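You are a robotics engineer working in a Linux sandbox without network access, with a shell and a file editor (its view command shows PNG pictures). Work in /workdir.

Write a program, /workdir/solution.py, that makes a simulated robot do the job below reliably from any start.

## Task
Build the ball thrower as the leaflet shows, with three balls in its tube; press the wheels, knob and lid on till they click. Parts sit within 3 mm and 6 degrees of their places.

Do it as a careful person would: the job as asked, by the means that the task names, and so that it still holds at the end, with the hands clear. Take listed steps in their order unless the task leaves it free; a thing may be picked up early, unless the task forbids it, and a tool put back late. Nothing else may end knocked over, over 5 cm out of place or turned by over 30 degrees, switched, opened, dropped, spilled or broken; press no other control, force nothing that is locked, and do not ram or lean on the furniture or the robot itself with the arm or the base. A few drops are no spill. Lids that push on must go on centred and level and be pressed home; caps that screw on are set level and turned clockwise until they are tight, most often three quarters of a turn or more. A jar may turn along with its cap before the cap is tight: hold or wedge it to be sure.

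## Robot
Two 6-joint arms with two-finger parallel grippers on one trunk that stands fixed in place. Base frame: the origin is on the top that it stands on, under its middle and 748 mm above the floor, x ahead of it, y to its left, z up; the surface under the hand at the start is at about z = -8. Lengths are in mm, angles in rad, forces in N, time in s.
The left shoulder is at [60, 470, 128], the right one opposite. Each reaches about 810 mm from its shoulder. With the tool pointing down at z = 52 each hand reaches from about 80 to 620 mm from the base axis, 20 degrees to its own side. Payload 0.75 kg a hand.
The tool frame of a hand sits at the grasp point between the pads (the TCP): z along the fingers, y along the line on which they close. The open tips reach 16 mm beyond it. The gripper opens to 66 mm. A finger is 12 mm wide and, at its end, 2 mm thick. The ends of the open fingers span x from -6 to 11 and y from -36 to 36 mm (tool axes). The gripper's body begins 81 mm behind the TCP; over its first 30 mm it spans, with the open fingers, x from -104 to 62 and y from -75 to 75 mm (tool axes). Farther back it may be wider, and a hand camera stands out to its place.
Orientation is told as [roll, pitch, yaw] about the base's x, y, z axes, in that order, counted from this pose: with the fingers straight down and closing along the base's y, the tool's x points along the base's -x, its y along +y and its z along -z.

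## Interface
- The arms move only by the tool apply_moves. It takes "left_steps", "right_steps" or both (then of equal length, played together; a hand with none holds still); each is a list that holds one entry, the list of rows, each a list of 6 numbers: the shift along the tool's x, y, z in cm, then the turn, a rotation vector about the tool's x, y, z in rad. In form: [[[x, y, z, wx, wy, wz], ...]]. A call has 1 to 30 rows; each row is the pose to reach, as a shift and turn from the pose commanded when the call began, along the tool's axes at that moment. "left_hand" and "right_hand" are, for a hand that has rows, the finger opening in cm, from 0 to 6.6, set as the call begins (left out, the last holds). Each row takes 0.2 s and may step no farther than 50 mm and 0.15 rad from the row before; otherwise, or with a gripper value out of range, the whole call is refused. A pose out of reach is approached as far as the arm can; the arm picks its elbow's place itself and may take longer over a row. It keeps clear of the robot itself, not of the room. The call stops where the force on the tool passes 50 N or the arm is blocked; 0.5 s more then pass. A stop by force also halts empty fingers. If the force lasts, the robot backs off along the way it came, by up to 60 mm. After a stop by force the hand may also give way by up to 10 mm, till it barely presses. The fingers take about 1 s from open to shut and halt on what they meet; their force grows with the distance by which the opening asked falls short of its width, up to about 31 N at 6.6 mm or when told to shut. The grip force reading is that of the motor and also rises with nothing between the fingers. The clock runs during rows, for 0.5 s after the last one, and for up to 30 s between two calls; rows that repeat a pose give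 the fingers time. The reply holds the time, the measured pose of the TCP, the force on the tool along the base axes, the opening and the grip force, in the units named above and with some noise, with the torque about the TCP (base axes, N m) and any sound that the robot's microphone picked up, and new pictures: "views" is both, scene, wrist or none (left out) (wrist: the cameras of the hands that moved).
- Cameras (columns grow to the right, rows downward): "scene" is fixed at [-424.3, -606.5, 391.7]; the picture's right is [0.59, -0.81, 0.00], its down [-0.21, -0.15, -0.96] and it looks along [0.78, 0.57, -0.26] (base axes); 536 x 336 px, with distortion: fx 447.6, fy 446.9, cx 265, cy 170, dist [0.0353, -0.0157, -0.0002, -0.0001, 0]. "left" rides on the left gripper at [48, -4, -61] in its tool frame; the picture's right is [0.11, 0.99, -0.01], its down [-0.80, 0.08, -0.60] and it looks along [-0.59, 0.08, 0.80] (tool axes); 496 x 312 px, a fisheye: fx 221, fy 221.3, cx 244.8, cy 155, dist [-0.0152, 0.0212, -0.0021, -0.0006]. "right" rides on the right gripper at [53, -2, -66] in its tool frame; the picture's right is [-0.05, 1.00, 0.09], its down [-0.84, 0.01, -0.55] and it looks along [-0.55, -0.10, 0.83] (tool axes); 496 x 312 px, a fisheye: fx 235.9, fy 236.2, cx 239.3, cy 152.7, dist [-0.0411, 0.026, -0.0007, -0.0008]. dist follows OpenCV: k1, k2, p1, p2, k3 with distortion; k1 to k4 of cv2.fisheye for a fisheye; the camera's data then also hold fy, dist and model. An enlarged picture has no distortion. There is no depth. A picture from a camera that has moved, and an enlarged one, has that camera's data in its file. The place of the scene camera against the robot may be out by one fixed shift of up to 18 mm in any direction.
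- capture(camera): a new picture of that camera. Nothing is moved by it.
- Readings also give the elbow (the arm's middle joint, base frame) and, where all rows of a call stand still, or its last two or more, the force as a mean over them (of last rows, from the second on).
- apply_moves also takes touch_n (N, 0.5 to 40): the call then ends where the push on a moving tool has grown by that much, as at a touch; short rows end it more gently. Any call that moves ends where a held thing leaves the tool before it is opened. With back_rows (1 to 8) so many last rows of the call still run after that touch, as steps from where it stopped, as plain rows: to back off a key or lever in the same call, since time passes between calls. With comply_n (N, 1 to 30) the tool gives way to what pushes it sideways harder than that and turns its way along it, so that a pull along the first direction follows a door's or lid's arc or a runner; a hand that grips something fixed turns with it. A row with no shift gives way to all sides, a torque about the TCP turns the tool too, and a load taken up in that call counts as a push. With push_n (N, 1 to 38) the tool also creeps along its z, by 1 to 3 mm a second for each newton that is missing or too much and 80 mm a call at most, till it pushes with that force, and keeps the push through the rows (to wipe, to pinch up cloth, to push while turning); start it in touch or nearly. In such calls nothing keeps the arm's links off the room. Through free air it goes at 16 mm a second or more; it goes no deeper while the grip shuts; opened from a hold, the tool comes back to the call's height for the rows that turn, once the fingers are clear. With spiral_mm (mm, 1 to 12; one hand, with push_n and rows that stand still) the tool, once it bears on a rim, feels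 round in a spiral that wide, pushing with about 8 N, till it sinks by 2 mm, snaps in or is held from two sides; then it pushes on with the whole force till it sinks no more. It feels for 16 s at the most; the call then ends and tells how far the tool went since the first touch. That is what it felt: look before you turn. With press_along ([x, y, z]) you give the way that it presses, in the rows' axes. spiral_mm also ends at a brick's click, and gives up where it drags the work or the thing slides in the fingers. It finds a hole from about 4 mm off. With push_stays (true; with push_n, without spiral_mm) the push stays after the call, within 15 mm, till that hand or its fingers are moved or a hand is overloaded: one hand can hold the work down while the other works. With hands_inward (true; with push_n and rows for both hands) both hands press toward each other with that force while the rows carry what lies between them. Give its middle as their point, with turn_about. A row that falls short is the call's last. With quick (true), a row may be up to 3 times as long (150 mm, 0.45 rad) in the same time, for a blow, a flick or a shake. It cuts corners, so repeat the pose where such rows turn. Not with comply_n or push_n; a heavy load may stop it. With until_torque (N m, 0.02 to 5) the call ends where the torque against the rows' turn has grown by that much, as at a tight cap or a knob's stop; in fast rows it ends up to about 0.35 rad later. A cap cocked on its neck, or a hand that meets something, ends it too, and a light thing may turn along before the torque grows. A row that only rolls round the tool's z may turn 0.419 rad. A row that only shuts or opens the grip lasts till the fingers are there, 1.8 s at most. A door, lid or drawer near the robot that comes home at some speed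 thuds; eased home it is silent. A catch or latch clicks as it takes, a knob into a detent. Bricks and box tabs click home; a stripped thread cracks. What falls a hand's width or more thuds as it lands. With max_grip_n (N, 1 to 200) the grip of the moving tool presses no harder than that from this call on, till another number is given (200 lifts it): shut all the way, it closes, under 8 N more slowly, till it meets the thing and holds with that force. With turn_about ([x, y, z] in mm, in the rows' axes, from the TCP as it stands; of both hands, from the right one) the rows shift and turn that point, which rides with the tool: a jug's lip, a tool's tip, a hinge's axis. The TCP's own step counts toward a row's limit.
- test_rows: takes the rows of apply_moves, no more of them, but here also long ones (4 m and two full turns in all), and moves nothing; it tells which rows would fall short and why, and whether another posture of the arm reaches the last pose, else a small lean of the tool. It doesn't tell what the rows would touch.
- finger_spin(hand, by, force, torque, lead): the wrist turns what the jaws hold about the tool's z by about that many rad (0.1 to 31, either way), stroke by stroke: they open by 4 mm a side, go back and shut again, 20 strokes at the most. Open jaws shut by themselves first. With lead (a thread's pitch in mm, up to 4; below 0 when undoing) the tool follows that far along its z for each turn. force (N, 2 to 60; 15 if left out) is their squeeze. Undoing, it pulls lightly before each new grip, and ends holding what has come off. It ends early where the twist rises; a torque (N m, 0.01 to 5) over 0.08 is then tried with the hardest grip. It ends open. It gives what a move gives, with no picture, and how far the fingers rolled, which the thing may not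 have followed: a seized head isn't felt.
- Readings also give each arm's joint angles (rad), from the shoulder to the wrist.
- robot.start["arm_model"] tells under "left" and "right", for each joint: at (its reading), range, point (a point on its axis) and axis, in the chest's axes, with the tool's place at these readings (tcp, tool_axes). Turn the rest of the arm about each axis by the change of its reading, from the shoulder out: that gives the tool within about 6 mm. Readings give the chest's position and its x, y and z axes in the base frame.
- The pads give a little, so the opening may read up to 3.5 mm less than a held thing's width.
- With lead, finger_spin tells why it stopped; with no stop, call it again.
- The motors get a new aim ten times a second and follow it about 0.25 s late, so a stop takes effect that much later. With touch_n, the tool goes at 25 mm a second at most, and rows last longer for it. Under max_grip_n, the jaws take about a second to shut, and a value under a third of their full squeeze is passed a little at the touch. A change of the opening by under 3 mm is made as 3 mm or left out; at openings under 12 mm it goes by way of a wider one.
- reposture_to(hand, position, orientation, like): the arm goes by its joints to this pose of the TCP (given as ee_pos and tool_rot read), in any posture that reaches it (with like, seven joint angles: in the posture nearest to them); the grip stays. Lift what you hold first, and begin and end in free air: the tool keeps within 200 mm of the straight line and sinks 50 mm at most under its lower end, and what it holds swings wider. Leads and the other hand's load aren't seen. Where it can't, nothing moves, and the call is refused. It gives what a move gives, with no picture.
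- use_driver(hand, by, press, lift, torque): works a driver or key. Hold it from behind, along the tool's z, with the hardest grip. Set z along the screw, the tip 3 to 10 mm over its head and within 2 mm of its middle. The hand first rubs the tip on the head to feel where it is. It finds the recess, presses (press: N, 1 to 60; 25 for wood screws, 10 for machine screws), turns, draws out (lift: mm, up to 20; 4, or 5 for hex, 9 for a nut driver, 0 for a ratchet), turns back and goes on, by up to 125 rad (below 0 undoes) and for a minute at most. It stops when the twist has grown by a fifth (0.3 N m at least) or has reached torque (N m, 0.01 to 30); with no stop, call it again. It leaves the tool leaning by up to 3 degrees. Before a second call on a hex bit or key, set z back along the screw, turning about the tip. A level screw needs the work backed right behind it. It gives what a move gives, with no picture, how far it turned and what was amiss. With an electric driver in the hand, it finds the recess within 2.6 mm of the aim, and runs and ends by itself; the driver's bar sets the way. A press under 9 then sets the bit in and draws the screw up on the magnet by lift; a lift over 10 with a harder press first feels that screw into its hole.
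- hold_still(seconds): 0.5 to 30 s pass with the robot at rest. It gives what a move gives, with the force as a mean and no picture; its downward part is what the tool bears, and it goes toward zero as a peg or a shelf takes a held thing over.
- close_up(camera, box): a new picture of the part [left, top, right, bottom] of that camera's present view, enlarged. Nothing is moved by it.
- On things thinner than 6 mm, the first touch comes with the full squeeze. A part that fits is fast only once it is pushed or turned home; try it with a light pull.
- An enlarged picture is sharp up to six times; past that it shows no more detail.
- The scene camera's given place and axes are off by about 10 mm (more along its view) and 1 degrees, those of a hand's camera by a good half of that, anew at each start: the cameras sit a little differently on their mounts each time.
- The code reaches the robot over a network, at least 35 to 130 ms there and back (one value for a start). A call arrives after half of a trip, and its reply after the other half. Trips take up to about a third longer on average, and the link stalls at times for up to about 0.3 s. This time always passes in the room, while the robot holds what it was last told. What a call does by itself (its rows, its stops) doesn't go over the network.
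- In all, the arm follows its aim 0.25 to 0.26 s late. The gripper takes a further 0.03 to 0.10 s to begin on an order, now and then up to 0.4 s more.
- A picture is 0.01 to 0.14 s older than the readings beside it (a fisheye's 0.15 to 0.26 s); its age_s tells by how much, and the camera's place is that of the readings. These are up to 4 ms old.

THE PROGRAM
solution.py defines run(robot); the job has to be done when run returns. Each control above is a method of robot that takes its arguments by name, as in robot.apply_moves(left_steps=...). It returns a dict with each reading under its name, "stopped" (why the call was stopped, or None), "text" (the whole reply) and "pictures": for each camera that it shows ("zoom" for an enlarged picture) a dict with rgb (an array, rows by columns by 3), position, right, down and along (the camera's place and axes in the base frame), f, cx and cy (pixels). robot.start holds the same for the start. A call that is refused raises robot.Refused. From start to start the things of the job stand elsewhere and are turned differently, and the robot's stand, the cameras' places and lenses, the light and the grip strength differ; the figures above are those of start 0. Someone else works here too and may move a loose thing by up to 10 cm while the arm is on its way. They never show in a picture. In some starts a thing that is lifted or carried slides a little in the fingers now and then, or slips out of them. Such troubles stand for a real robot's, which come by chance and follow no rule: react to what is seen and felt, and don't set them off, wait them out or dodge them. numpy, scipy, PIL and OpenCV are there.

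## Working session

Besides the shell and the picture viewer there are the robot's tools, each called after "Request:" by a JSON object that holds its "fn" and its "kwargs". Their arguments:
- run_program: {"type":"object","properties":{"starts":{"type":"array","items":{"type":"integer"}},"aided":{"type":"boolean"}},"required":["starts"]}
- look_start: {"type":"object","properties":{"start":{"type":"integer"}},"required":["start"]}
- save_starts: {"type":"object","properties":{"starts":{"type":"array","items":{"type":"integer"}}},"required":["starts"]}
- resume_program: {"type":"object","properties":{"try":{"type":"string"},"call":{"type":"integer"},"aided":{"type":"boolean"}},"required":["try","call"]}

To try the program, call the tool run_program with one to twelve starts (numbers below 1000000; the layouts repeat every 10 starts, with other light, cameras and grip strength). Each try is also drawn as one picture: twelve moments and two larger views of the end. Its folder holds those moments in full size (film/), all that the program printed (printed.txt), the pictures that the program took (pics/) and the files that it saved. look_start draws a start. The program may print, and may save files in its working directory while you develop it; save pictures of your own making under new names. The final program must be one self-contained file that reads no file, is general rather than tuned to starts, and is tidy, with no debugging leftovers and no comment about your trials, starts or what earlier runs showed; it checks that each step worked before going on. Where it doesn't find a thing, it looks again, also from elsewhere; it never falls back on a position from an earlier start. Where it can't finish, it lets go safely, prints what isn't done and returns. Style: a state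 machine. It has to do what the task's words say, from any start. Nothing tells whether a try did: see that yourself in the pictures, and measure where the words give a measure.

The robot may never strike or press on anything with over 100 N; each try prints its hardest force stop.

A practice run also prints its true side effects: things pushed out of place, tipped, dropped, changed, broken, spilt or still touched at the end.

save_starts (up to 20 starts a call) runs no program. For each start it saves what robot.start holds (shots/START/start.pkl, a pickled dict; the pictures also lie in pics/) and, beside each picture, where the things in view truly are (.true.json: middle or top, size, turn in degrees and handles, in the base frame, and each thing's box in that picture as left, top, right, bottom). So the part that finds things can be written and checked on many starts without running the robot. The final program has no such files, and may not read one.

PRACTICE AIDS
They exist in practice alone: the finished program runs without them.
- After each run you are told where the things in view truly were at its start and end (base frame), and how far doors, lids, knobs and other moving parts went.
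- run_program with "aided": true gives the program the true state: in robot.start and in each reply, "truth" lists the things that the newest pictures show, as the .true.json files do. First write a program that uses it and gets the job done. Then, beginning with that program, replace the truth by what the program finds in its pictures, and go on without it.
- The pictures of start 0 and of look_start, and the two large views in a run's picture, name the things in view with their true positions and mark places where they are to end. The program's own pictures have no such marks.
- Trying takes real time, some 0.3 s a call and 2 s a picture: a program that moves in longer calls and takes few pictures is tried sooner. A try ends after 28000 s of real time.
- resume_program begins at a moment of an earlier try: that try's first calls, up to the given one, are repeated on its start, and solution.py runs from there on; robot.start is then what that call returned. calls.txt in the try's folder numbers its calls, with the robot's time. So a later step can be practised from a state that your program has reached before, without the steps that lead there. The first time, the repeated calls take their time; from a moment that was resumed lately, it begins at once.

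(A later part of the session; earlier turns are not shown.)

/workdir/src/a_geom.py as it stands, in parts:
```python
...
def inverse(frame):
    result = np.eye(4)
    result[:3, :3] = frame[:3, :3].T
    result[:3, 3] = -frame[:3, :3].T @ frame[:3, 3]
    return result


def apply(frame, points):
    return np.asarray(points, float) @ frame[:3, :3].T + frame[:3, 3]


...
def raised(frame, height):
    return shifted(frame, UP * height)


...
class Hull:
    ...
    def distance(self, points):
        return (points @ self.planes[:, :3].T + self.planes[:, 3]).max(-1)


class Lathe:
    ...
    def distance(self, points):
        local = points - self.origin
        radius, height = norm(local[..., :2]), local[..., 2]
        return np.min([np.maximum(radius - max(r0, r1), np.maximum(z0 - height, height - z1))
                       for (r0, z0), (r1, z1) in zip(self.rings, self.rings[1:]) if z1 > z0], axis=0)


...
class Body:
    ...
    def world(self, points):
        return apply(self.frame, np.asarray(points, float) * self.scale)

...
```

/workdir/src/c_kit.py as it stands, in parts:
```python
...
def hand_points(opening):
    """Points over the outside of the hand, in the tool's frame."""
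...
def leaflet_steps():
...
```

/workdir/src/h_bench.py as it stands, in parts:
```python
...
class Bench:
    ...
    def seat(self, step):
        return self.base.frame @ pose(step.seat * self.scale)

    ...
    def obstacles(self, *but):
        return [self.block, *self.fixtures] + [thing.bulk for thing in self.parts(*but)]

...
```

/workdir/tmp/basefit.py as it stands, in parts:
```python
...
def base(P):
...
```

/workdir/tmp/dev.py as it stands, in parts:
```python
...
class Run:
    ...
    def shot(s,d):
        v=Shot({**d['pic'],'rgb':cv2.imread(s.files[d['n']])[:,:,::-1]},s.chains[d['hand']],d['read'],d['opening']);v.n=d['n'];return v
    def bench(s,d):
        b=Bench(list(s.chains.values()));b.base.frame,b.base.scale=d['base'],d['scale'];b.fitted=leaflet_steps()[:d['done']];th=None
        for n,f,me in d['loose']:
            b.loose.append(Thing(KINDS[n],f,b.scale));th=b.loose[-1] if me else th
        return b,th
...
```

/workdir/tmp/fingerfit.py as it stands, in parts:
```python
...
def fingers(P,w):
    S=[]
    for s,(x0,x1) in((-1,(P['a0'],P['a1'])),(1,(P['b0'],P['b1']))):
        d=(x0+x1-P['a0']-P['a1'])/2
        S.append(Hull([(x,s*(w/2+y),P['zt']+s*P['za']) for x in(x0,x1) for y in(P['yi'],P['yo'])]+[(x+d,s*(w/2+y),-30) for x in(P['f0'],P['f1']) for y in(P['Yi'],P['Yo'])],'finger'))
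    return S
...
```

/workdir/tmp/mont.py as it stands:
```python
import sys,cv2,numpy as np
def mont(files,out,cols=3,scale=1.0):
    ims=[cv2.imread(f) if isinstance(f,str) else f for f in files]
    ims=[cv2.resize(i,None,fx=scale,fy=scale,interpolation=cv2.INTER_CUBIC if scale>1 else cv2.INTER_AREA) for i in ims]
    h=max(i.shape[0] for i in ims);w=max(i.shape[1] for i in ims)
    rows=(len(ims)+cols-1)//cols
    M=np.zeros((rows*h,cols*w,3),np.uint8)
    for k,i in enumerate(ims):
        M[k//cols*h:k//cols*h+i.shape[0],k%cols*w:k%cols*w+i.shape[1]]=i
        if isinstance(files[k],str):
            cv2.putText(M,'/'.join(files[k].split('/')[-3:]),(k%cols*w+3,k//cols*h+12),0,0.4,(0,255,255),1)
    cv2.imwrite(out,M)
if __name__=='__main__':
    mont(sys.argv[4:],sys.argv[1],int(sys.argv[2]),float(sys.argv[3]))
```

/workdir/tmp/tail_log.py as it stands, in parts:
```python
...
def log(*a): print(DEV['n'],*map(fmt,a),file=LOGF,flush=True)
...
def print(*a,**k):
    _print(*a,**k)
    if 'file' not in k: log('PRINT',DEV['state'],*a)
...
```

Request:
{"fn": "run_program", "kwargs": {"starts": [30,31,32,33,34,35,36,37,38,39], "aided": true}}

```text
start 30: the program ran to its end; ended at 2228 s after 1575 calls; force stops 0; side effects: none; picture: runs/015_start30/film.png
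truly, at the start (base frame, mm): thrower base middle [305.0, 43.0, 60.0], turned -91.0 degrees; white ball chute middle [82.0, 229.0, 13.0], turned -42.0 degrees; wheel motor middle [155.0, -180.0, 24.0], turned -113.0 degrees; wheel motor middle [172.0, -280.0, 24.0], turned -99.0 degrees; orange ramp middle [189.0, 434.0, 21.0], turned 17.0 degrees; red wheel guard middle [493.0, -216.0, 39.0], turned -19.0 degrees; battery pack middle [387.0, -252.0, 20.0], turned -168.0 degrees; clear feed tube middle [263.0, 400.0, 62.0], turned -96.0 degrees; yellow practice ball middle [414.0, 379.0, 22.0], turned 27.0 degrees; yellow practice ball middle [405.0, 338.0, 24.0], turned 119.0 degrees; yellow practice ball middle [382.0, 274.0, 24.0], turned -115.0 degrees; green throwing wheel middle [273.0, -229.0, 2.0], turned -109.0 degrees; green throwing wheel middle [392.0, -186.0, 2.0], turned -106.0 degrees; white speed knob middle [171.0, 237.0, 3.0], turned -53.0 degrees; blue tube lid middle [247.0, 286.0, 2.0], turned -75.0 degrees; leaflet middle [563.0, 123.0, 117.0], turned -96.0 degrees
truly, at the end (base frame, mm): thrower base middle [305.0, 43.0, 60.0], turned -91.0 degrees; white ball chute middle [305.0, 32.0, 45.0], turned -91.0 degrees; wheel motor middle [254.0, 1.0, 56.0], turned -9.0 degrees; wheel motor middle [354.0, -1.0, 56.0], turned -159.0 degrees; orange ramp middle [302.0, -66.0, 53.0], turned -91.0 degrees; red wheel guard middle [304.0, 0.0, 71.0], turned 89.0 degrees; battery pack middle [233.0, 141.0, 52.0], turned 89.0 degrees; clear feed tube middle [308.0, 137.0, 177.0], turned -143.0 degrees; yellow practice ball middle [309.0, 136.0, 214.0], turned 70.0 degrees; yellow practice ball middle [308.0, 135.0, 129.0], turned 111.0 degrees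; yellow practice ball middle [307.0, 138.0, 171.0], turned -153.0 degrees; green throwing wheel middle [354.0, -1.0, 81.0], turned -95.0 degrees; green throwing wheel middle [254.0, 1.0, 81.0], turned 163.0 degrees; white speed knob middle [233.0, 66.0, 39.0], turned 64.0 degrees; blue tube lid middle [308.0, 137.0, 242.0], turned -151.0 degrees; ball holder middle [403.0, 337.0, -1.0], turned -110.0 degrees
Trouble: the guard does not go in
Trouble: no ball was found
The ball thrower is built.

start 31: the program ran to its end; ended at 2439 s after 1602 calls; force stops 0; side effects: none; picture: runs/015_start31/film.png
truly, at the start (base frame, mm): thrower base middle [342.0, 44.0, 62.0], turned -88.0 degrees; white ball chute middle [174.0, 281.0, 16.0], turned -94.0 degrees; wheel motor middle [184.0, -56.0, 27.0], turned -82.0 degrees; wheel motor middle [199.0, -125.0, 27.0], turned -107.0 degrees; orange ramp middle [458.0, -252.0, 24.0], turned -96.0 degrees; red wheel guard middle [543.0, -209.0, 42.0], turned -2.0 degrees; clear feed tube middle [260.0, 419.0, 64.0], turned -106.0 degrees; yellow practice ball middle [386.0, 379.0, 28.0], turned -98.0 degrees; yellow practice ball middle [376.0, 310.0, 28.0], turned -101.0 degrees; yellow practice ball middle [367.0, 241.0, 28.0], turned 136.0 degrees; green throwing wheel middle [316.0, -179.0, 5.0], turned -124.0 degrees; green throwing wheel middle [390.0, -149.0, 5.0], turned -76.0 degrees; white speed knob middle [280.0, 263.0, 6.0], turned -99.0 degrees; blue tube lid middle [285.0, 329.0, 6.0], turned -93.0 degrees; ball holder middle [376.0, 310.0, 3.0], turned -98.0 degrees; leaflet middle [566.0, 166.0, 135.0], turned -85.0 degrees
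truly, at the end (base frame, mm): thrower base middle [342.0, 44.0, 62.0], turned -88.0 degrees; white ball chute middle [342.0, 33.0, 48.0], turned -88.0 degrees; wheel motor middle [393.0, 3.0, 59.0], turned 36.0 degrees; wheel motor middle [294.0, 1.0, 59.0], turned 1.0 degrees; orange ramp middle [344.0, -63.0, 56.0], turned -89.0 degrees; red wheel guard middle [344.0, 2.0, 73.0], turned -89.0 degrees; battery pack middle [266.0, 136.0, 55.0], turned 92.0 degrees; clear feed tube middle [339.0, 136.0, 177.0], turned -135.0 degrees; yellow practice ball middle [340.0, 137.0, 172.0], turned -60.0 degrees; yellow practice ball middle [338.0, 135.0, 214.0], turned -113.0 degrees; yellow practice ball middle [338.0, 135.0, 130.0], turned 148.0 degrees; green throwing wheel middle [393.0, 3.0, 83.0], turned 73.0 degrees; green throwing wheel middle [294.0, 1.0, 83.0], turned 30.0 degrees; white speed knob middle [270.0, 63.0, 42.0], turned -83.0 degrees; blue tube lid middle [339.0, 136.0, 241.0], turned -168.0 degrees; ball holder middle [376.0, 310.0, 3.0], turned -98.0 degrees
Trouble: the left arm stopped: stopped in row 4 (left hand): the held thing left the tool; the commanded pose is now the measured one
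Trouble: the fingers did not get round the motor
Trouble: the motor is not where it was
Trouble: the fingers did not get round the guard
Trouble: the right arm stopped: stopped in row 5 (right hand): the held thing left the tool; the commanded pose is now the measured one
Trouble: the left arm stopped: out of reach
The ball thrower is built.

start 32: the program ran to its end; ended at 1537 s after 1085 calls; force stops 0; side effects: none; picture: runs/015_start32/film.png
truly, at the start (base frame, mm): thrower base middle [319.0, 36.0, 58.0], turned -95.0 degrees; white ball chute middle [118.0, 221.0, 16.0], turned -92.0 degrees; wheel motor middle [271.0, 410.0, 26.0], turned -74.0 degrees; wheel motor middle [194.0, -258.0, 26.0], turned -91.0 degrees; orange ramp middle [316.0, -275.0, 23.0], turned -106.0 degrees; red wheel guard middle [427.0, -271.0, 39.0], turned 15.0 degrees; battery pack middle [192.0, -167.0, 22.0], turned -68.0 degrees; clear feed tube middle [357.0, 355.0, 59.0], turned -119.0 degrees; yellow practice ball middle [476.0, 339.0, 26.0], turned 75.0 degrees; yellow practice ball middle [465.0, 271.0, 26.0], turned -99.0 degrees; yellow practice ball middle [454.0, 204.0, 26.0], turned -149.0 degrees; green throwing wheel middle [260.0, -203.0, 6.0], turned -106.0 degrees; green throwing wheel middle [339.0, -218.0, 6.0], turned -106.0 degrees; white speed knob middle [252.0, 221.0, 7.0], turned -112.0 degrees; blue tube lid middle [314.0, 273.0, 6.0], turned -70.0 degrees; leaflet middle [621.0, -37.0, 127.0], turned -93.0 degrees
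truly, at the end (base frame, mm): thrower base middle [319.0, 36.0, 58.0], turned -95.0 degrees; white ball chute middle [319.0, 25.0, 45.0], turned 85.0 degrees; wheel motor middle [271.0, 1.0, 55.0], turned -3.0 degrees; wheel motor middle [360.0, -7.0, 55.0], turned -156.0 degrees; orange ramp middle [311.0, -61.0, 52.0], turned -95.0 degrees; red wheel guard middle [315.0, -2.0, 68.0], turned -95.0 degrees; battery pack middle [261.0, 126.0, 51.0], turned 85.0 degrees; clear feed tube middle [327.0, 119.0, 162.0], turned -154.0 degrees; yellow practice ball middle [328.0, 120.0, 195.0], turned 47.0 degrees; yellow practice ball middle [327.0, 120.0, 119.0], turned -135.0 degrees; yellow practice ball middle [326.0, 118.0, 157.0], turned 169.0 degrees; green throwing wheel middle [360.0, -7.0, 77.0], turned 115.0 degrees; green throwing wheel middle [271.0, 1.0, 77.0], turned -139.0 degrees; white speed knob middle [256.0, 60.0, 40.0], turned -102.0 degrees; blue tube lid middle [327.0, 119.0, 220.0], turned -90.0 degrees; ball holder middle [465.0, 270.0, 4.0], turned -99.0 degrees
Trouble: the chute is not where it was
The ball thrower is built.

start 33: the program ran to its end; ended at 1702 s after 1192 calls; force stops 0; side effects: none; picture: runs/015_start33/film.png
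truly, at the start (base frame, mm): thrower base middle [292.0, 4.0, 53.0], turned -108.0 degrees; white ball chute middle [88.0, 235.0, 13.0], turned -44.0 degrees; wheel motor middle [91.0, -49.0, 23.0], turned -69.0 degrees; wheel motor middle [111.0, -222.0, 23.0], turned -111.0 degrees; orange ramp middle [373.0, -265.0, 20.0], turned -76.0 degrees; red wheel guard middle [436.0, -295.0, 35.0], turned -2.0 degrees; battery pack middle [112.0, 345.0, 19.0], turned -118.0 degrees; clear feed tube middle [200.0, 370.0, 55.0], turned -98.0 degrees; yellow practice ball middle [382.0, 368.0, 24.0], turned 24.0 degrees; yellow practice ball middle [363.0, 301.0, 24.0], turned 94.0 degrees; yellow practice ball middle [344.0, 234.0, 24.0], turned 176.0 degrees; green throwing wheel middle [205.0, -190.0, 3.0], turned -121.0 degrees; green throwing wheel middle [287.0, -228.0, 3.0], turned -139.0 degrees; white speed knob middle [211.0, 221.0, 4.0], turned -48.0 degrees; blue tube lid middle [244.0, 302.0, 3.0], turned -77.0 degrees; ball holder middle [363.0, 301.0, 2.0], turned -106.0 degrees
truly, at the end (base frame, mm): thrower base middle [292.0, 4.0, 53.0], turned -108.0 degrees; white ball chute middle [289.0, -5.0, 41.0], turned 72.0 degrees; wheel motor middle [239.0, -17.0, 50.0], turned 138.0 degrees; wheel motor middle [322.0, -45.0, 50.0], turned 156.0 degrees; orange ramp middle [263.0, -85.0, 48.0], turned -108.0 degrees; red wheel guard middle [280.0, -31.0, 63.0], turned -108.0 degrees; battery pack middle [112.0, 345.0, 19.0], turned -118.0 degrees; clear feed tube middle [145.0, 148.0, 55.0], turned -144.0 degrees; yellow practice ball middle [382.0, 368.0, 24.0], turned 24.0 degrees; yellow practice ball middle [363.0, 301.0, 24.0], turned 94.0 degrees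; yellow practice ball middle [344.0, 234.0, 24.0], turned 176.0 degrees; green throwing wheel middle [239.0, -17.0, 72.0], turned 161.0 degrees; green throwing wheel middle [322.0, -45.0, 72.0], turned -171.0 degrees; white speed knob middle [238.0, 42.0, 36.0], turned -81.0 degrees; blue tube lid middle [244.0, 302.0, 3.0], turned -77.0 degrees; ball holder middle [363.0, 301.0, 2.0], turned -106.0 degrees
Trouble: the left arm stopped: out of reach
Trouble: the left arm stopped: out of reach
Trouble: the left arm stopped: out of reach
Trouble: the left arm stopped: out of reach
Trouble: the left arm stopped: out of reach
Trouble: the left arm stopped: out of reach
Not done: battery, tube, ball, ball, ball, lid

start 34: the program ran to its end; ended at 1999 s after 1417 calls; force stops 0; side effects: none; picture: runs/015_start34/film.png
truly, at the start (base frame, mm): thrower base middle [374.0, 82.0, 57.0], turned -84.0 degrees; white ball chute middle [267.0, 309.0, 14.0], turned -99.0 degrees; wheel motor middle [165.0, -57.0, 24.0], turned -66.0 degrees; wheel motor middle [356.0, -214.0, 24.0], turned -66.0 degrees; orange ramp middle [162.0, 345.0, 21.0], turned -169.0 degrees; red wheel guard middle [485.0, -167.0, 38.0], turned 23.0 degrees; battery pack middle [433.0, -218.0, 20.0], turned -6.0 degrees; clear feed tube middle [271.0, 449.0, 59.0], turned -108.0 degrees; yellow practice ball middle [457.0, 481.0, 23.0], turned 22.0 degrees; yellow practice ball middle [440.0, 408.0, 23.0], turned 51.0 degrees; yellow practice ball middle [423.0, 335.0, 23.0], turned -69.0 degrees; green throwing wheel middle [295.0, -122.0, 3.0], turned -83.0 degrees; green throwing wheel middle [370.0, -120.0, 3.0], turned -83.0 degrees; white speed knob middle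 [343.0, 361.0, 4.0], turned -82.0 degrees; blue tube lid middle [357.0, 284.0, 3.0], turned -102.0 degrees; leaflet middle [635.0, 88.0, 118.0], turned -83.0 degrees
truly, at the end (base frame, mm): thrower base middle [374.0, 82.0, 57.0], turned -84.0 degrees; white ball chute middle [375.0, 72.0, 44.0], turned -85.0 degrees; wheel motor middle [425.0, 46.0, 54.0], turned 15.0 degrees; wheel motor middle [331.0, 37.0, 54.0], turned -61.0 degrees; orange ramp middle [384.0, -21.0, 51.0], turned -84.0 degrees; red wheel guard middle [378.0, 42.0, 68.0], turned -84.0 degrees; battery pack middle [295.0, 165.0, 50.0], turned 96.0 degrees; clear feed tube middle [365.0, 170.0, 168.0], turned -151.0 degrees; yellow practice ball middle [365.0, 171.0, 163.0], turned -31.0 degrees; yellow practice ball middle [365.0, 169.0, 203.0], turned 34.0 degrees; yellow practice ball middle [365.0, 168.0, 123.0], turned -83.0 degrees; green throwing wheel middle [425.0, 46.0, 78.0], turned -34.0 degrees; green throwing wheel middle [331.0, 37.0, 78.0], turned -108.0 degrees; white speed knob middle [304.0, 95.0, 38.0], turned -122.0 degrees; blue tube lid middle [365.0, 170.0, 229.0], turned -81.0 degrees; ball holder middle [440.0, 410.0, 0.0], turned -103.0 degrees
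Trouble: the left arm stopped: out of reach
Trouble: the left arm stopped: out of reach
The ball thrower is built.

start 35: the program ran to its end; ended at 2207 s after 1452 calls; force stops 0; side effects: bt ball2 is still touched; picture: runs/015_start35/film.png
truly, at the start (base frame, mm): thrower base middle [368.0, 1.0, 54.0], turned -91.0 degrees; white ball chute middle [100.0, 135.0, 14.0], turned -93.0 degrees; wheel motor middle [199.0, -110.0, 24.0], turned -79.0 degrees; wheel motor middle [129.0, -229.0, 24.0], turned -112.0 degrees; orange ramp middle [163.0, 358.0, 21.0], turned 165.0 degrees; red wheel guard middle [405.0, -261.0, 36.0], turned -13.0 degrees; battery pack middle [262.0, -256.0, 20.0], turned 8.0 degrees; clear feed tube middle [259.0, 337.0, 56.0], turned -113.0 degrees; yellow practice ball middle [488.0, 315.0, 23.0], turned -109.0 degrees; yellow practice ball middle [465.0, 247.0, 23.0], turned -109.0 degrees; yellow practice ball middle [442.0, 179.0, 23.0], turned -50.0 degrees; green throwing wheel middle [152.0, -177.0, 4.0], turned -74.0 degrees; green throwing wheel middle [326.0, -193.0, 4.0], turned -65.0 degrees; white speed knob middle [184.0, 129.0, 5.0], turned -68.0 degrees; blue tube lid middle [323.0, 317.0, 4.0], turned -131.0 degrees; leaflet middle [593.0, -53.0, 136.0], turned -92.0 degrees
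truly, at the end (base frame, mm): thrower base middle [368.0, 1.0, 54.0], turned -91.0 degrees; white ball chute middle [368.0, -8.0, 42.0], turned 89.0 degrees; wheel motor middle [324.0, -35.0, 51.0], turned -155.0 degrees; wheel motor middle [411.0, -36.0, 51.0], turned 168.0 degrees; orange ramp middle [366.0, -93.0, 49.0], turned -91.0 degrees; red wheel guard middle [367.0, -36.0, 64.0], turned -91.0 degrees; battery pack middle [305.0, 86.0, 48.0], turned 89.0 degrees; clear feed tube middle [370.0, 82.0, 156.0], turned -128.0 degrees; yellow practice ball middle [488.0, 315.0, 23.0], turned -109.0 degrees; yellow practice ball middle [464.0, 247.0, 23.0], turned -109.0 degrees; yellow practice ball middle [302.0, 469.0, 240.0], turned 27.0 degrees; green throwing wheel middle [411.0, -36.0, 73.0], turned 27.0 degrees; green throwing wheel middle [324.0, -35.0, 73.0], turned -66.0 degrees; white speed knob middle [306.0, 21.0, 37.0], turned -83.0 degrees; blue tube lid middle [323.0, 317.0, 4.0], turned -131.0 degrees; ball holder middle [464.0, 247.0, 2.0], turned -109.0 degrees
Trouble: the left arm stopped: out of reach
Trouble: the ball is not in the fingers
Trouble: the ball is not in the fingers
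Trouble: the ball is not in the fingers
Trouble: the ball is not in the fingers
Trouble: the ball is not in the fingers
Trouble: the ball is not in the fingers
Not done: ball, ball, ball, lid

start 36: the program ran to its end; ended at 2136 s after 1589 calls; force stops 0; side effects: none; picture: runs/015_start36/film.png
truly, at the start (base frame, mm): thrower base middle [259.0, 22.0, 58.0], turned -89.0 degrees; white ball chute middle [186.0, 290.0, 16.0], turned -85.0 degrees; wheel motor middle [199.0, -140.0, 27.0], turned -118.0 degrees; wheel motor middle [66.0, -117.0, 27.0], turned -143.0 degrees; orange ramp middle [355.0, -255.0, 24.0], turned -70.0 degrees; red wheel guard middle [493.0, -188.0, 39.0], turned -40.0 degrees; battery pack middle [228.0, 399.0, 23.0], turned -60.0 degrees; clear feed tube middle [291.0, 381.0, 60.0], turned -72.0 degrees; yellow practice ball middle [400.0, 407.0, 27.0], turned -98.0 degrees; yellow practice ball middle [389.0, 334.0, 27.0], turned 172.0 degrees; yellow practice ball middle [379.0, 261.0, 27.0], turned -65.0 degrees; green throwing wheel middle [270.0, -173.0, 6.0], turned -111.0 degrees; green throwing wheel middle [360.0, -190.0, 6.0], turned -107.0 degrees; white speed knob middle [286.0, 225.0, 7.0], turned -102.0 degrees; blue tube lid middle [264.0, 295.0, 7.0], turned -95.0 degrees; ball holder middle [389.0, 334.0, 4.0], turned -98.0 degrees
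truly, at the end (base frame, mm): thrower base middle [258.0, 24.0, 58.0], turned -90.0 degrees; white ball chute middle [258.0, 13.0, 45.0], turned -90.0 degrees; wheel motor middle [214.0, -15.0, 55.0], turned -30.0 degrees; wheel motor middle [302.0, -15.0, 57.0], turned 127.0 degrees; orange ramp middle [258.0, -74.0, 52.0], turned -90.0 degrees; red wheel guard middle [247.0, -16.0, 68.0], turned -90.0 degrees; battery pack middle [191.0, 110.0, 51.0], turned -90.0 degrees; clear feed tube middle [259.0, 108.0, 164.0], turned -117.0 degrees; yellow practice ball middle [258.0, 109.0, 159.0], turned -155.0 degrees; yellow practice ball middle [259.0, 107.0, 197.0], turned 121.0 degrees; yellow practice ball middle [259.0, 107.0, 120.0], turned -98.0 degrees; green throwing wheel middle [299.0, -14.0, 79.0], turned 129.0 degrees; green throwing wheel middle [214.0, -15.0, 77.0], turned 148.0 degrees; white speed knob middle [193.0, 43.0, 40.0], turned -129.0 degrees; blue tube lid middle [259.0, 108.0, 222.0], turned -140.0 degrees; ball holder middle [389.0, 334.0, 4.0], turned -99.0 degrees
Trouble: the battery does not go in
Trouble: the left arm stopped: out of reach
The ball thrower is built.

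start 37: the program ran to its end; ended at 1843 s after 1275 calls; force stops 0; side effects: none; picture: runs/015_start37/film.png
truly, at the start (base frame, mm): thrower base middle [361.0, 104.0, 63.0], turned -90.0 degrees; white ball chute middle [213.0, 352.0, 19.0], turned -59.0 degrees; wheel motor middle [151.0, 49.0, 30.0], turned -107.0 degrees; wheel motor middle [313.0, -209.0, 30.0], turned -128.0 degrees; orange ramp middle [417.0, -176.0, 27.0], turned -64.0 degrees; red wheel guard middle [497.0, -137.0, 43.0], turned 11.0 degrees; battery pack middle [269.0, 500.0, 26.0], turned -126.0 degrees; clear feed tube middle [304.0, 423.0, 65.0], turned -106.0 degrees; yellow practice ball middle [397.0, 452.0, 29.0], turned -74.0 degrees; yellow practice ball middle [418.0, 381.0, 29.0], turned -101.0 degrees; yellow practice ball middle [438.0, 311.0, 29.0], turned -119.0 degrees; green throwing wheel middle [320.0, -120.0, 8.0], turned -80.0 degrees; green throwing wheel middle [394.0, -92.0, 8.0], turned -79.0 degrees; white speed knob middle [335.0, 281.0, 9.0], turned -79.0 degrees; blue tube lid middle [301.0, 338.0, 9.0], turned -80.0 degrees; ball holder middle [418.0, 381.0, 6.0], turned -74.0 degrees
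truly, at the end (base frame, mm): thrower base middle [360.0, 109.0, 63.0], turned -91.0 degrees; white ball chute middle [361.0, 98.0, 49.0], turned 89.0 degrees; wheel motor middle [407.0, 67.0, 60.0], turned -35.0 degrees; wheel motor middle [312.0, 69.0, 60.0], turned 21.0 degrees; orange ramp middle [359.0, 6.0, 57.0], turned -91.0 degrees; red wheel guard middle [360.0, 68.0, 73.0], turned -91.0 degrees; battery pack middle [291.0, 485.0, 13.0], turned -125.0 degrees; clear feed tube middle [304.0, 423.0, 65.0], turned -106.0 degrees; yellow practice ball middle [397.0, 452.0, 29.0], turned -74.0 degrees; green throwing wheel middle [407.0, 67.0, 83.0], turned -51.0 degrees; green throwing wheel middle [312.0, 69.0, 83.0], turned -67.0 degrees; white speed knob middle [292.0, 130.0, 44.0], turned -52.0 degrees; blue tube lid middle [301.0, 338.0, 9.0], turned -80.0 degrees; ball holder middle [418.0, 381.0, 6.0], turned -74.0 degrees
Trouble: the chute is not where it was
Trouble: the battery does not go in
Trouble: no battery was found
Trouble: no battery was found
Trouble: no battery was found
Trouble: no battery was found
Trouble: no battery was found
Not done: battery, tube, ball, ball, ball, lid

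start 38: the program ran to its end; ended at 1607 s after 1233 calls; force stops 0; side effects: none; picture: runs/015_start38/film.png
truly, at the start (base frame, mm): thrower base middle [270.0, 40.0, 61.0], turned -97.0 degrees; white ball chute middle [282.0, 327.0, 15.0], turned -86.0 degrees; wheel motor middle [163.0, -167.0, 26.0], turned -112.0 degrees; wheel motor middle [328.0, -238.0, 26.0], turned -120.0 degrees; orange ramp middle [202.0, -246.0, 23.0], turned 79.0 degrees; red wheel guard middle [444.0, -228.0, 40.0], turned 2.0 degrees; battery pack middle [146.0, 275.0, 22.0], turned -94.0 degrees; clear feed tube middle [378.0, 395.0, 63.0], turned -104.0 degrees; yellow practice ball middle [468.0, 332.0, 25.0], turned -120.0 degrees; yellow practice ball middle [463.0, 259.0, 25.0], turned -94.0 degrees; yellow practice ball middle [457.0, 186.0, 25.0], turned -94.0 degrees; green throwing wheel middle [249.0, -146.0, 5.0], turned -84.0 degrees; green throwing wheel middle [382.0, -176.0, 5.0], turned -91.0 degrees; white speed knob middle [368.0, 235.0, 6.0], turned -125.0 degrees; blue tube lid middle [354.0, 308.0, 5.0], turned -90.0 degrees; ball holder middle [463.0, 259.0, 1.0], turned -94.0 degrees
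truly, at the end (base frame, mm): thrower base middle [270.0, 40.0, 61.0], turned -97.0 degrees; white ball chute middle [269.0, 30.0, 47.0], turned 83.0 degrees; wheel motor middle [314.0, -8.0, 58.0], turned 166.0 degrees; wheel motor middle [216.0, 4.0, 58.0], turned 8.0 degrees; orange ramp middle [258.0, -65.0, 54.0], turned -97.0 degrees; red wheel guard middle [265.0, -2.0, 72.0], turned -97.0 degrees; battery pack middle [209.0, 142.0, 53.0], turned -96.0 degrees; clear feed tube middle [281.0, 131.0, 175.0], turned -142.0 degrees; yellow practice ball middle [280.0, 130.0, 170.0], turned -165.0 degrees; yellow practice ball middle [282.0, 131.0, 128.0], turned -101.0 degrees; yellow practice ball middle [282.0, 130.0, 211.0], turned -110.0 degrees; green throwing wheel middle [314.0, -8.0, 82.0], turned -165.0 degrees; green throwing wheel middle [216.0, 4.0, 82.0], turned -82.0 degrees; white speed knob middle [202.0, 69.0, 41.0], turned 50.0 degrees; blue tube lid middle [281.0, 131.0, 238.0], turned -113.0 degrees; ball holder middle [463.0, 261.0, 1.0], turned -94.0 degrees
Trouble: the chute is not where it was
The ball thrower is built.

start 39: the program ran to its end; ended at 2097 s after 1322 calls; force stops 1, the hardest at 52 N; side effects: none; picture: runs/015_start39/film.png
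truly, at the start (base frame, mm): thrower base middle [316.0, 47.0, 58.0], turned -98.0 degrees; white ball chute middle [177.0, 274.0, 15.0], turned -125.0 degrees; wheel motor middle [113.0, -68.0, 25.0], turned -98.0 degrees; wheel motor middle [99.0, -159.0, 25.0], turned -67.0 degrees; orange ramp middle [328.0, -200.0, 22.0], turned -58.0 degrees; red wheel guard middle [484.0, -119.0, 39.0], turned 10.0 degrees; battery pack middle [209.0, 417.0, 21.0], turned -87.0 degrees; clear feed tube middle [301.0, 422.0, 60.0], turned -111.0 degrees; yellow practice ball middle [422.0, 424.0, 26.0], turned -51.0 degrees; yellow practice ball middle [436.0, 357.0, 26.0], turned -78.0 degrees; yellow practice ball middle [450.0, 291.0, 26.0], turned 167.0 degrees; green throwing wheel middle [246.0, -129.0, 4.0], turned -77.0 degrees; green throwing wheel middle [378.0, -147.0, 4.0], turned -108.0 degrees; white speed knob middle [234.0, 253.0, 5.0], turned -104.0 degrees; blue tube lid middle [278.0, 350.0, 5.0], turned -67.0 degrees; ball holder middle [436.0, 357.0, 2.0], turned -78.0 degrees
truly, at the end (base frame, mm): thrower base middle [315.0, 47.0, 58.0], turned -97.0 degrees; white ball chute middle [314.0, 37.0, 45.0], turned -97.0 degrees; wheel motor middle [357.0, 3.0, 55.0], turned -17.0 degrees; wheel motor middle [264.0, 14.0, 55.0], turned -162.0 degrees; orange ramp middle [303.0, -53.0, 52.0], turned -97.0 degrees; red wheel guard middle [310.0, 8.0, 69.0], turned -97.0 degrees; battery pack middle [206.0, 417.0, 9.0], turned -86.0 degrees; clear feed tube middle [301.0, 422.0, 60.0], turned -111.0 degrees; yellow practice ball middle [422.0, 424.0, 26.0], turned -51.0 degrees; yellow practice ball middle [436.0, 357.0, 26.0], turned -78.0 degrees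; yellow practice ball middle [450.0, 291.0, 26.0], turned 167.0 degrees; green throwing wheel middle [357.0, 3.0, 78.0], turned -143.0 degrees; green throwing wheel middle [264.0, 14.0, 78.0], turned -160.0 degrees; white speed knob middle [251.0, 76.0, 39.0], turned -111.0 degrees; blue tube lid middle [278.0, 350.0, 5.0], turned -67.0 degrees; ball holder middle [436.0, 357.0, 2.0], turned -78.0 degrees
Trouble: the right arm stopped: stopped in row 4 (right hand): the held thing left the tool; the commanded pose is now the measured one
Trouble: the right arm stopped: stopped in row 4 (right hand): the held thing left the tool; the commanded pose is now the measured one
Trouble: the right arm stopped: stopped in row 15 (right hand): the held thing left the tool; the commanded pose is now the measured one
Trouble: the left arm stopped: stopped in row 2 (left hand): the force on the tool passed its limit at 52 N (the readings are from after the stop); the commanded pose is now the measured one
Trouble: no battery was found
Trouble: no battery was found
Trouble: no battery was found
Trouble: no battery was found
Trouble: no battery was found
Not done: battery, tube, ball, ball, ball, lid
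```

```bash
cd /workdir && cat > tmp/sum.py <<'E'
import sys,glob,re
for d in sorted(sum([glob.glob(f'/workdir/runs/{a}*') for a in sys.argv[1:]],[]),key=lambda s:(len(s),s)):
    out=[];L=open(d+'/log.txt').read().split('\n')
    for l in L:
        w=l.split()
        if len(w)>2 and w[1]=='==': out.append([w[2][:2]+('>' if 'relay' in l else ''),-1,''])
        elif out and ' lower ' in l and 'entry 2.0' not in l and 'entry 4.0' not in l: out[-1][1]+=1
        elif out and 'Trouble' in l: out[-1][2]+='!%s'%w[0]
        elif out and ' work ' in l and float(w[2])>3.5: out[-1][2]+='w'
    print(d.split('start')[1],' '.join(f'{a}{b if b>0 else ""}{c}' for a,b,c in out),L[-2].split()[-1])
E
python3 tmp/sum.py 015; grep MOVED runs/015*/log.txt | cut -c15-130 | head -60
```

```text
30 ch1 mo1 mo2 wh1 wh1 tu> ra> ra1 gu36!814 gu> gu4 kn1 ba> ba> ba2 tu2 ba1 ba1!1379 ba ba1 li1 1792
31 ch!96 ch ch3 mo1!250 mo mo1 mo!384 mo mo2 wh1 wh1 ra1 gu1!732 gu gu!826 gu gu2 kn2 ba!1036 ba ba> ba1 tu15 ba1 ba1 ba1 li1 1935
32 ch!79 ch ch1 mo1 mo1 wh1 wh1 ra5 gu7 kn1 ba> ba2 tu1 ba1 ba1 ba1 li2 1355
33 ch1 mo1 mo1 wh1 wh1 ra> ra2 gu6 kn1 ba>!673 ba> ba>!766 ba> tu> ba!917 ba ba!1003 ba ba>!1099 ba> ba!1189 ba 1412
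34 ch1 mo1 mo1w wh1 wh1 ra!411 ra ra!505 ra ra> ra2 gu1 kn1 ba> ba3 tu35 ba1 ba1 ba1 li1 1690
35 ch1 mo1w mo2 wh2 wh2 ra>!426 ra> ra> ra3 gu1 kn1 ba2 tu17 ba!967 ba ba!1065 ba ba!1162 ba ba!1256 ba ba!1353 ba ba!1450 ba 1785
36 ch1 mo1 mo1 wh2 wh1 ra2 gu27 kn1 ba36!960 ba> ba!1071 ba ba1 tu19 ba1 ba1 ba1 li1 1896
37 ch!81 ch ch1 mo1 mo5 wh2 wh2 ra1 gu2 kn1 ba36w!919 ba>!1003 ba>!1071 ba>!1137 ba>!1205 ba>!1273 ba> 1664
38 ch!76 ch ch8w mo1 mo1 wh1 wh1 ra1 gu1 kn1 ba1 tu35 ba1 ba1 ba1 li1w 1470
39 ch1 mo1w mo!217 mo mo!313 mo mo!413 mo mo1 wh2 wh2 ra1 gu1 kn1 ba13!965 ba>!1048 ba>!1116 ba>!1184 ba>!1252 ba>!1320 ba> 1752
30/log.txt:815   MOVED red wheel guard [299 -3.0 148] tilt 1 from [493 -216 39]
31/log.txt:321   MOVED wheel motor [187 -125 27] tilt 0 from [199 -125 27]
31/log.txt:322   MOVED wheel motor [119 -129 27] tilt 0 from [187 -125 27]
31/log.txt:827   MOVED red wheel guard [543 -203 42] tilt 0 from [543 -209 42]
32/log.txt:77   MOVED white ball chute [80 184 16.0] tilt 0 from [118 221 16.0]
35/log.txt:968   MOVED yellow practice ball [439 181 99] tilt 1 from [442 179 23]
35/log.txt:969   MOVED yellow practice ball [384 285 247] tilt 8 from [439 181 99]
35/log.txt:970   MOVED yellow practice ball [316 429 246] tilt 8 from [384 285 247]
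35/log.txt:971   MOVED yellow practice ball [297 470 247] tilt 7 from [316 429 246]
35/log.txt:972   MOVED yellow practice ball [297 470 14.0] tilt 7 from [297 470 247]
35/log.txt:1066   MOVED yellow practice ball [296 470 95] tilt 7 from [297 470 14.0]
35/log.txt:1356   MOVED yellow practice ball [299 471 241] tilt 17 from [297 470 247]
35/log.txt:1451   MOVED yellow practice ball [302 472 95] tilt 17 from [296 470 95]
36/log.txt:961   MOVED battery pack [177 119 118] tilt 16 from [227 399 23]
37/log.txt:79   MOVED white ball chute [194 304 19.0] tilt 0 from [213 352 19.0]
37/log.txt:920   MOVED battery pack [287 205 116] tilt 40 from [269 500 26]
38/log.txt:73   MOVED white ball chute [295 378 15.0] tilt 0 from [282 327 15.0]
38/log.txt:74   MOVED white ball chute [300 398 15.0] tilt 0 from [295 378 15.0]
39/log.txt:219   MOVED wheel motor [98 -162 76] tilt 0 from [99 -160 25]
39/log.txt:220   MOVED wheel motor [292 -468 202] tilt 7 from [98 -162 76]
39/log.txt:221   MOVED wheel motor [287 -422 25] tilt 0 from [292 -468 202]
39/log.txt:315   MOVED wheel motor [288 -421 77] tilt 1 from [287 -421 25]
39/log.txt:316   MOVED wheel motor [295 -465 210] tilt 6 from [292 -468 202]
39/log.txt:318   MOVED wheel motor [295 -418 25] tilt 0 from [287 -421 25]
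39/log.txt:414   MOVED wheel motor [317 -315 25] tilt 0 from [296 -417 25]
39/log.txt:966   MOVED battery pack [264 146 102] tilt 54 from [209 416 21]
```

```bash
cd /workdir && cat > tmp/lg.sh <<'E'
#!/bin/sh
# lg.sh run_start from to
awk -v a=$2 -v b=$3 '$1>=a && $1<=b' /workdir/runs/$1/log.txt | sed 's/the commanded pose is now the measured one//; s/hand out of reach, approached as far as the arm can//' | cut -c1-${4:-150}
E
chmod +x tmp/lg.sh; tmp/lg.sh 015_start39 850 966; echo; tmp/lg.sh 015_start36 722 790; echo; tmp/lg.sh 015_start37 675 745;  grep -h "out of reach, " runs/015*/log.txt | sed 's/hand out of reach, approached as far as the arm can//' | cut -c1-150
```

```text
850   lower [-.2 .6 -.3 -.4] entry 2.0 F 8.5
854   push 25 [-.4 1.0 .0] [2.0 -3.3 24]
855   TEXT press ['heard: snap']
855   push 30 [-.1 .6 -1.0] [2.3 -3.2 28]
860 plan 4.2 1
860 == battery left  lean 0.00 t 1206
865   fit battery [-.3 .1 .1] [.6 -.6 1.0] 0.95 60 agree 0.76 [-.5 -1.9 1.1] 1
868   fit battery [.0 -.1 -.0] [-.8 .2 -1.7] 0.96 81 agree 0.80
884   lower [1.0 -.9 .4 -3.6] entry 25 F 1.3
888   fit battery [-.2 .1 .2] [-1.5 .5 1.0] 0.95 77 agree 0.86 [2.7 -.9 .1] 0
891   fit battery [-.5 -.0 .1] [-.8 -11.8 -.4] 0.56 43 agree 0.80 [2.8 -1.5 -.0] 1
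891   fit base [-1.3 .5 .2] [-1.8 -4.1 -2.6] 0.82 188 
894   fit battery [-.4 -.1 -.1] [-3.1 -10.2 -2.4] 0.59 47 agree 0.75 [3.2 -.7 .7] 1
894   fit base [.9 -.4 .3] [2.4 7.0 1.9] 0.64 141 
903   lower [5.3 -1.7 16.2 11.5] entry 9.9 F 29
906   lower [2.0 -1.0 15.9 -.9] entry 9.9 F 28
909   lower [1.9 -1.0 15.9 -1.1] entry 9.9 F 29
912   lower [1.6 -1.0 15.9 -2.9] entry 9.9 F 29
915   lower [.6 -.9 15.8 1.1] entry 9.9 F 31
918   lower [.9 -.7 15.6 .4] entry 9.9 F 29
922   fit battery [-.0 -.3 -1.2] [-.8 5.4 13.3] 0.35 27 agree 0.72 [5.4 -.1 4.7] 17
922   fit base [-1.8 -.0 -.5] [2.5 -13.5 1.5] 0.70 122 
931   lower [4.4 -1.3 15.5 .1] entry 9.9 F 32
934   lower [4.2 -.8 15.0 7.2] entry 9.9 F 33
937   lower [3.6 -.7 15.1 4.3] entry 9.9 F 33
940   lower [3.3 -1.1 14.9 -1.5] entry 9.9 F 35
943   lower [1.1 -.3 15.9 4.6] entry 9.9 F 34
946   lower [.7 -.1 15.7 3.5] entry 9.9 F 35
950   fit battery [-.1 -.4 -4.3] [-.9 2.0 9.8] 0.39 32 agree 0.61 [7.3 -.0 4.9] 26
950   fit base [-.1 .6 -.2] [.1 -10.1 -5.0] 0.68 127 
962   lower [12.7 -1.7 3.8 17.5] entry 9.9 F 44
964   fit battery [2.5 .5 -3.1] [-.5 -.1 10.4] 0.35 28 agree 0.34 [7.6 .4 2.7] 54
964   fit base [1.9 1.0 .3] [-1.3 -5.4 -3.2] 0.73 149 
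965   TEXT seat ['stops so far: 1, the hardest at 52 N', 'stopped in row 2 (left hand): the force on the tool passed its limit at 52 N (the readings a
965 PRINT seat Trouble: the left arm stopped: stopped in row 2 (left hand): the force on the tool passed its limit at 52 N (the readings are from afte
966   TEXT recover ['stops so far: 1, the hardest at 52 N']
966   MOVED battery pack [264 146 102] tilt 54 from [209 416 21]

724   lower [.4 -1.1 .7 9.7] entry 10.5 F 12.6
724  SEATED knob tool [-1.0 .4 -.7] base [1.0 .4 .7] [-7.1 -2.8 9.7]
740   lower [-.4 -1.0 -.9 2.2] entry 2.0 F 9.4
741   TEXT press ['heard: snap']
745 == battery left  lean 0.24 t 1031
750   fit battery [1.0 .7 .5] [-.1 -.2 4.9] 0.95 61 agree 0.80 [1.3 -3.1 -.2] 0
753   fit battery [.1 .3 -.0] [-1.9 1.4 -2.6] 0.99 85 agree 0.83
768   lower [.4 1.0 .2 -.4] entry 24 F 1.3
772   fit battery [.2 -.0 -.0] [-.8 4.6 -.4] 0.98 81 agree 0.86 [2.2 2.5 -1.2] 0
775   fit battery [-.7 -.1 -.8] [-.3 -29 1.5] 0.72 56 agree 0.83 [2.8 1.4 -.6] 1
775   fit base [1.2 -.3 -.3] [-.5 5.2 3.8] 0.77 199 
778   fit battery [-1.2 -.1 -1.2] [.8 -46 2.4] 0.74 55 agree 0.82 [3.0 1.3 .4] 1
778   fit base [-.4 .1 .2] [-2.4 1.6 .9] 0.79 188 
787   lower [1.1 -.3 12.9 -6.7] entry 9.5 F 14.8
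790   lower [-.9 -.7 13.6 2.8] entry 9.5 F 17.2

676   fit battery [.2 .1 .2] [.7 .9 3.0] 0.99 87 agree 0.81
692   lower [.9 -1.2 -.4 .7] entry 25 F 1.2
696   fit battery [.1 -.0 -.2] [-.7 4.3 -1.5] 0.96 90 agree 0.88 [9.1 -5.5 -2.4] 0
700   fit battery [-.1 -.0 .1] [1.0 -2.1 1.5] 0.69 49 agree 0.84 [7.8 1.5 -2.1] 1
700   fit base [.1 -.1 .8] [-2.6 3.6 -.2] 0.76 185 
703   fit battery [-1.5 -.2 -1.7] [2.9 -55 -.1] 0.73 65 agree 0.82 [7.5 1.5 -2.0] 0
703   fit base [.7 .2 .5] [.4 4.9 1.2] 0.76 191 
712   lower [2.5 -1.0 13.1 3.3] entry 10.1 F 11.7
717   lower [4.8 -.3 8.8 .9] entry 10.1 F 12.3
721   lower [.7 .7 10.8 3.3] entry 10.1 F 11.6
726   lower [3.9 .3 8.4 -.9] entry 10.1 F 12.5
731   lower [2.4 -.0 8.5 .4] entry 10.1 F 13.7
736   lower [1.1 .2 8.3 13.2] entry 10.1 F 12.1
740   fit battery [1.1 -.0 -.2] [-.2 -2.4 2.8] 0.29 20 agree 0.48 [9.3 2.1 -3.4] 35
740   fit base [.5 -.4 .5] [3.4 8.8 3.9] 0.81 163 
1036   TEXT grasp ["left : row 1 (row 1: the arm would meet the robot's body; short by 3.0 mm and 0.0 rad)"]
673   TEXT grasp ["left : row 1 (row 1: the arm would meet the robot's body; short by 4.0 mm and 0.0 rad)"]
766   TEXT grasp ["left : row 4 (row 4: the arm would meet the robot's body; short by 3.0 mm and 0.0 rad)"]
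917   TEXT approach ["left : row 2 (row 2: the arm would meet the robot's body; short by 6.0 mm and 0.0 rad)"]
1003   TEXT grasp ["left : row 3 (row 3: the arm would meet the robot's body; short by 5.0 mm and 0.0 rad)"]
1099   TEXT grasp ["left : row 3 (row 3: the arm would meet the robot's body; short by 5.0 mm and 0.0 rad)"]
1189   TEXT approach ["left : row 1 (row 1: the arm would meet the robot's body; short by 5.0 mm and 0.0 rad)"]
411   TEXT grasp ["left : row 1 (row 1: the arm would meet the robot's body; short by 5.0 mm and 0.0 rad)"]
505   TEXT grasp ["left : row 1 (row 1: the arm would meet the robot's body; short by 5.0 mm and 0.0 rad)"]
426   TEXT grasp ["left : row 1 (row 1: the arm would meet the robot's body; short by 5.0 mm and 0.0 rad)"]
1071   TEXT grasp ["left : row 1 (row 1: the arm would meet the robot's body; short by 6.0 mm and 0.0 rad)"]
```

```bash
cd /workdir && python3 tmp/mont.py tmp/m.png 2 0.7 runs/015_start39/d0894*.jpg runs/015_start39/d0922*.jpg runs/015_start36/d0778*.jpg runs/015_start37/d0703*.jpg; cat > tmp/t9.py <<'E'
from dev import *
for name,n in(('015_start39',894),('015_start36',778),('015_start37',703),('015_start38',0),('015_start30',0),('015_start32',0),('015_start34',0),('015_start35',0),('015_start31',0)):
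    R=Run(name);d=[d for d in R.S if d['state']=='seat' and d['done']==8][1];b,th=R.bench(d);v=R.shot(d);T=v.fingers[0].frame;up=(T@d['held'])[2,3]-b.seat(leaflet_steps()[8])[2,3]
    T=raised(T,-up);H=hand_points(d['opening']);P=apply(T,H);O=b.obstacles(th);D=np.array([o.distance(P) for o in O]);i,j=np.unravel_index(D.argmin(),D.shape)
    L=inverse(b.base.frame)@T;print(name,'%.3f'%b.scale,'open',d['opening'],'x',L[:3,0],'z',L[:3,2],'min %.1f'%D.min(),i,H[j],'collar in tool',apply(inverse(T),b.base.world((-88,-30,125))))
E
cd tmp; python3 t9.py
```

```text
015_start39 0.994 open 47.2 x [ 0.   -1.    0.01] z [ 0.   -0.01 -1.  ] min 14.5 0 [-28.   28.6 -50. ] collar in tool [-36.31  -1.82 -52.4 ]
015_start36 0.953 open 45.1 x [ 0.   -0.98 -0.21] z [-0.01  0.21 -0.98] min 20.9 0 [-28.   -46.55 -50.  ] collar in tool [-46.89  -2.46 -40.88]
015_start37 1.006 open 47.4 x [-0.   -0.97 -0.24] z [-0.    0.24 -0.97] min 23.3 0 [-28.  -47.7 -50. ] collar in tool [-51.11  -2.59 -42.1 ]
015_start38 1.033 open 49.5 x [-0.   -0.99 -0.12] z [-0.    0.12 -0.99] min 16.7 0 [-28.   -48.75 -50.  ] collar in tool [-44.76  -1.32 -48.73]
015_start30 1.068 open 50.8 x [0.01 0.99 0.13] z [ 0.    0.13 -0.99] min 12.4 0 [ 64. -18. -60.] collar in tool [ 52.99   2.91 -48.95]
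015_start32 0.952 open 45.0 x [0.01 0.99 0.14] z [-0.    0.14 -0.99] min 18.2 0 [ 42.  18. -60.] collar in tool [ 47.34   1.92 -40.82]
015_start34 1.006 open 47.4 x [-0.   -1.    0.01] z [-0.   -0.01 -1.  ] min 14.6 0 [-28.  -47.7 -50. ] collar in tool [-39.91  -2.73 -52.61]
015_start35 0.926 open 43.9 x [0.   0.89 0.46] z [ 0.01  0.46 -0.89] min 21.5 9 [10.   29.95  2.  ] collar in tool [ 57.62   1.29 -25.11]
015_start31 1.049 open 49.7 x [ 0.   -0.99 -0.11] z [-0.    0.11 -0.99] min 19.2 0 [-28.   -48.85 -50.  ] collar in tool [-48.61  -1.09 -50.13]
```

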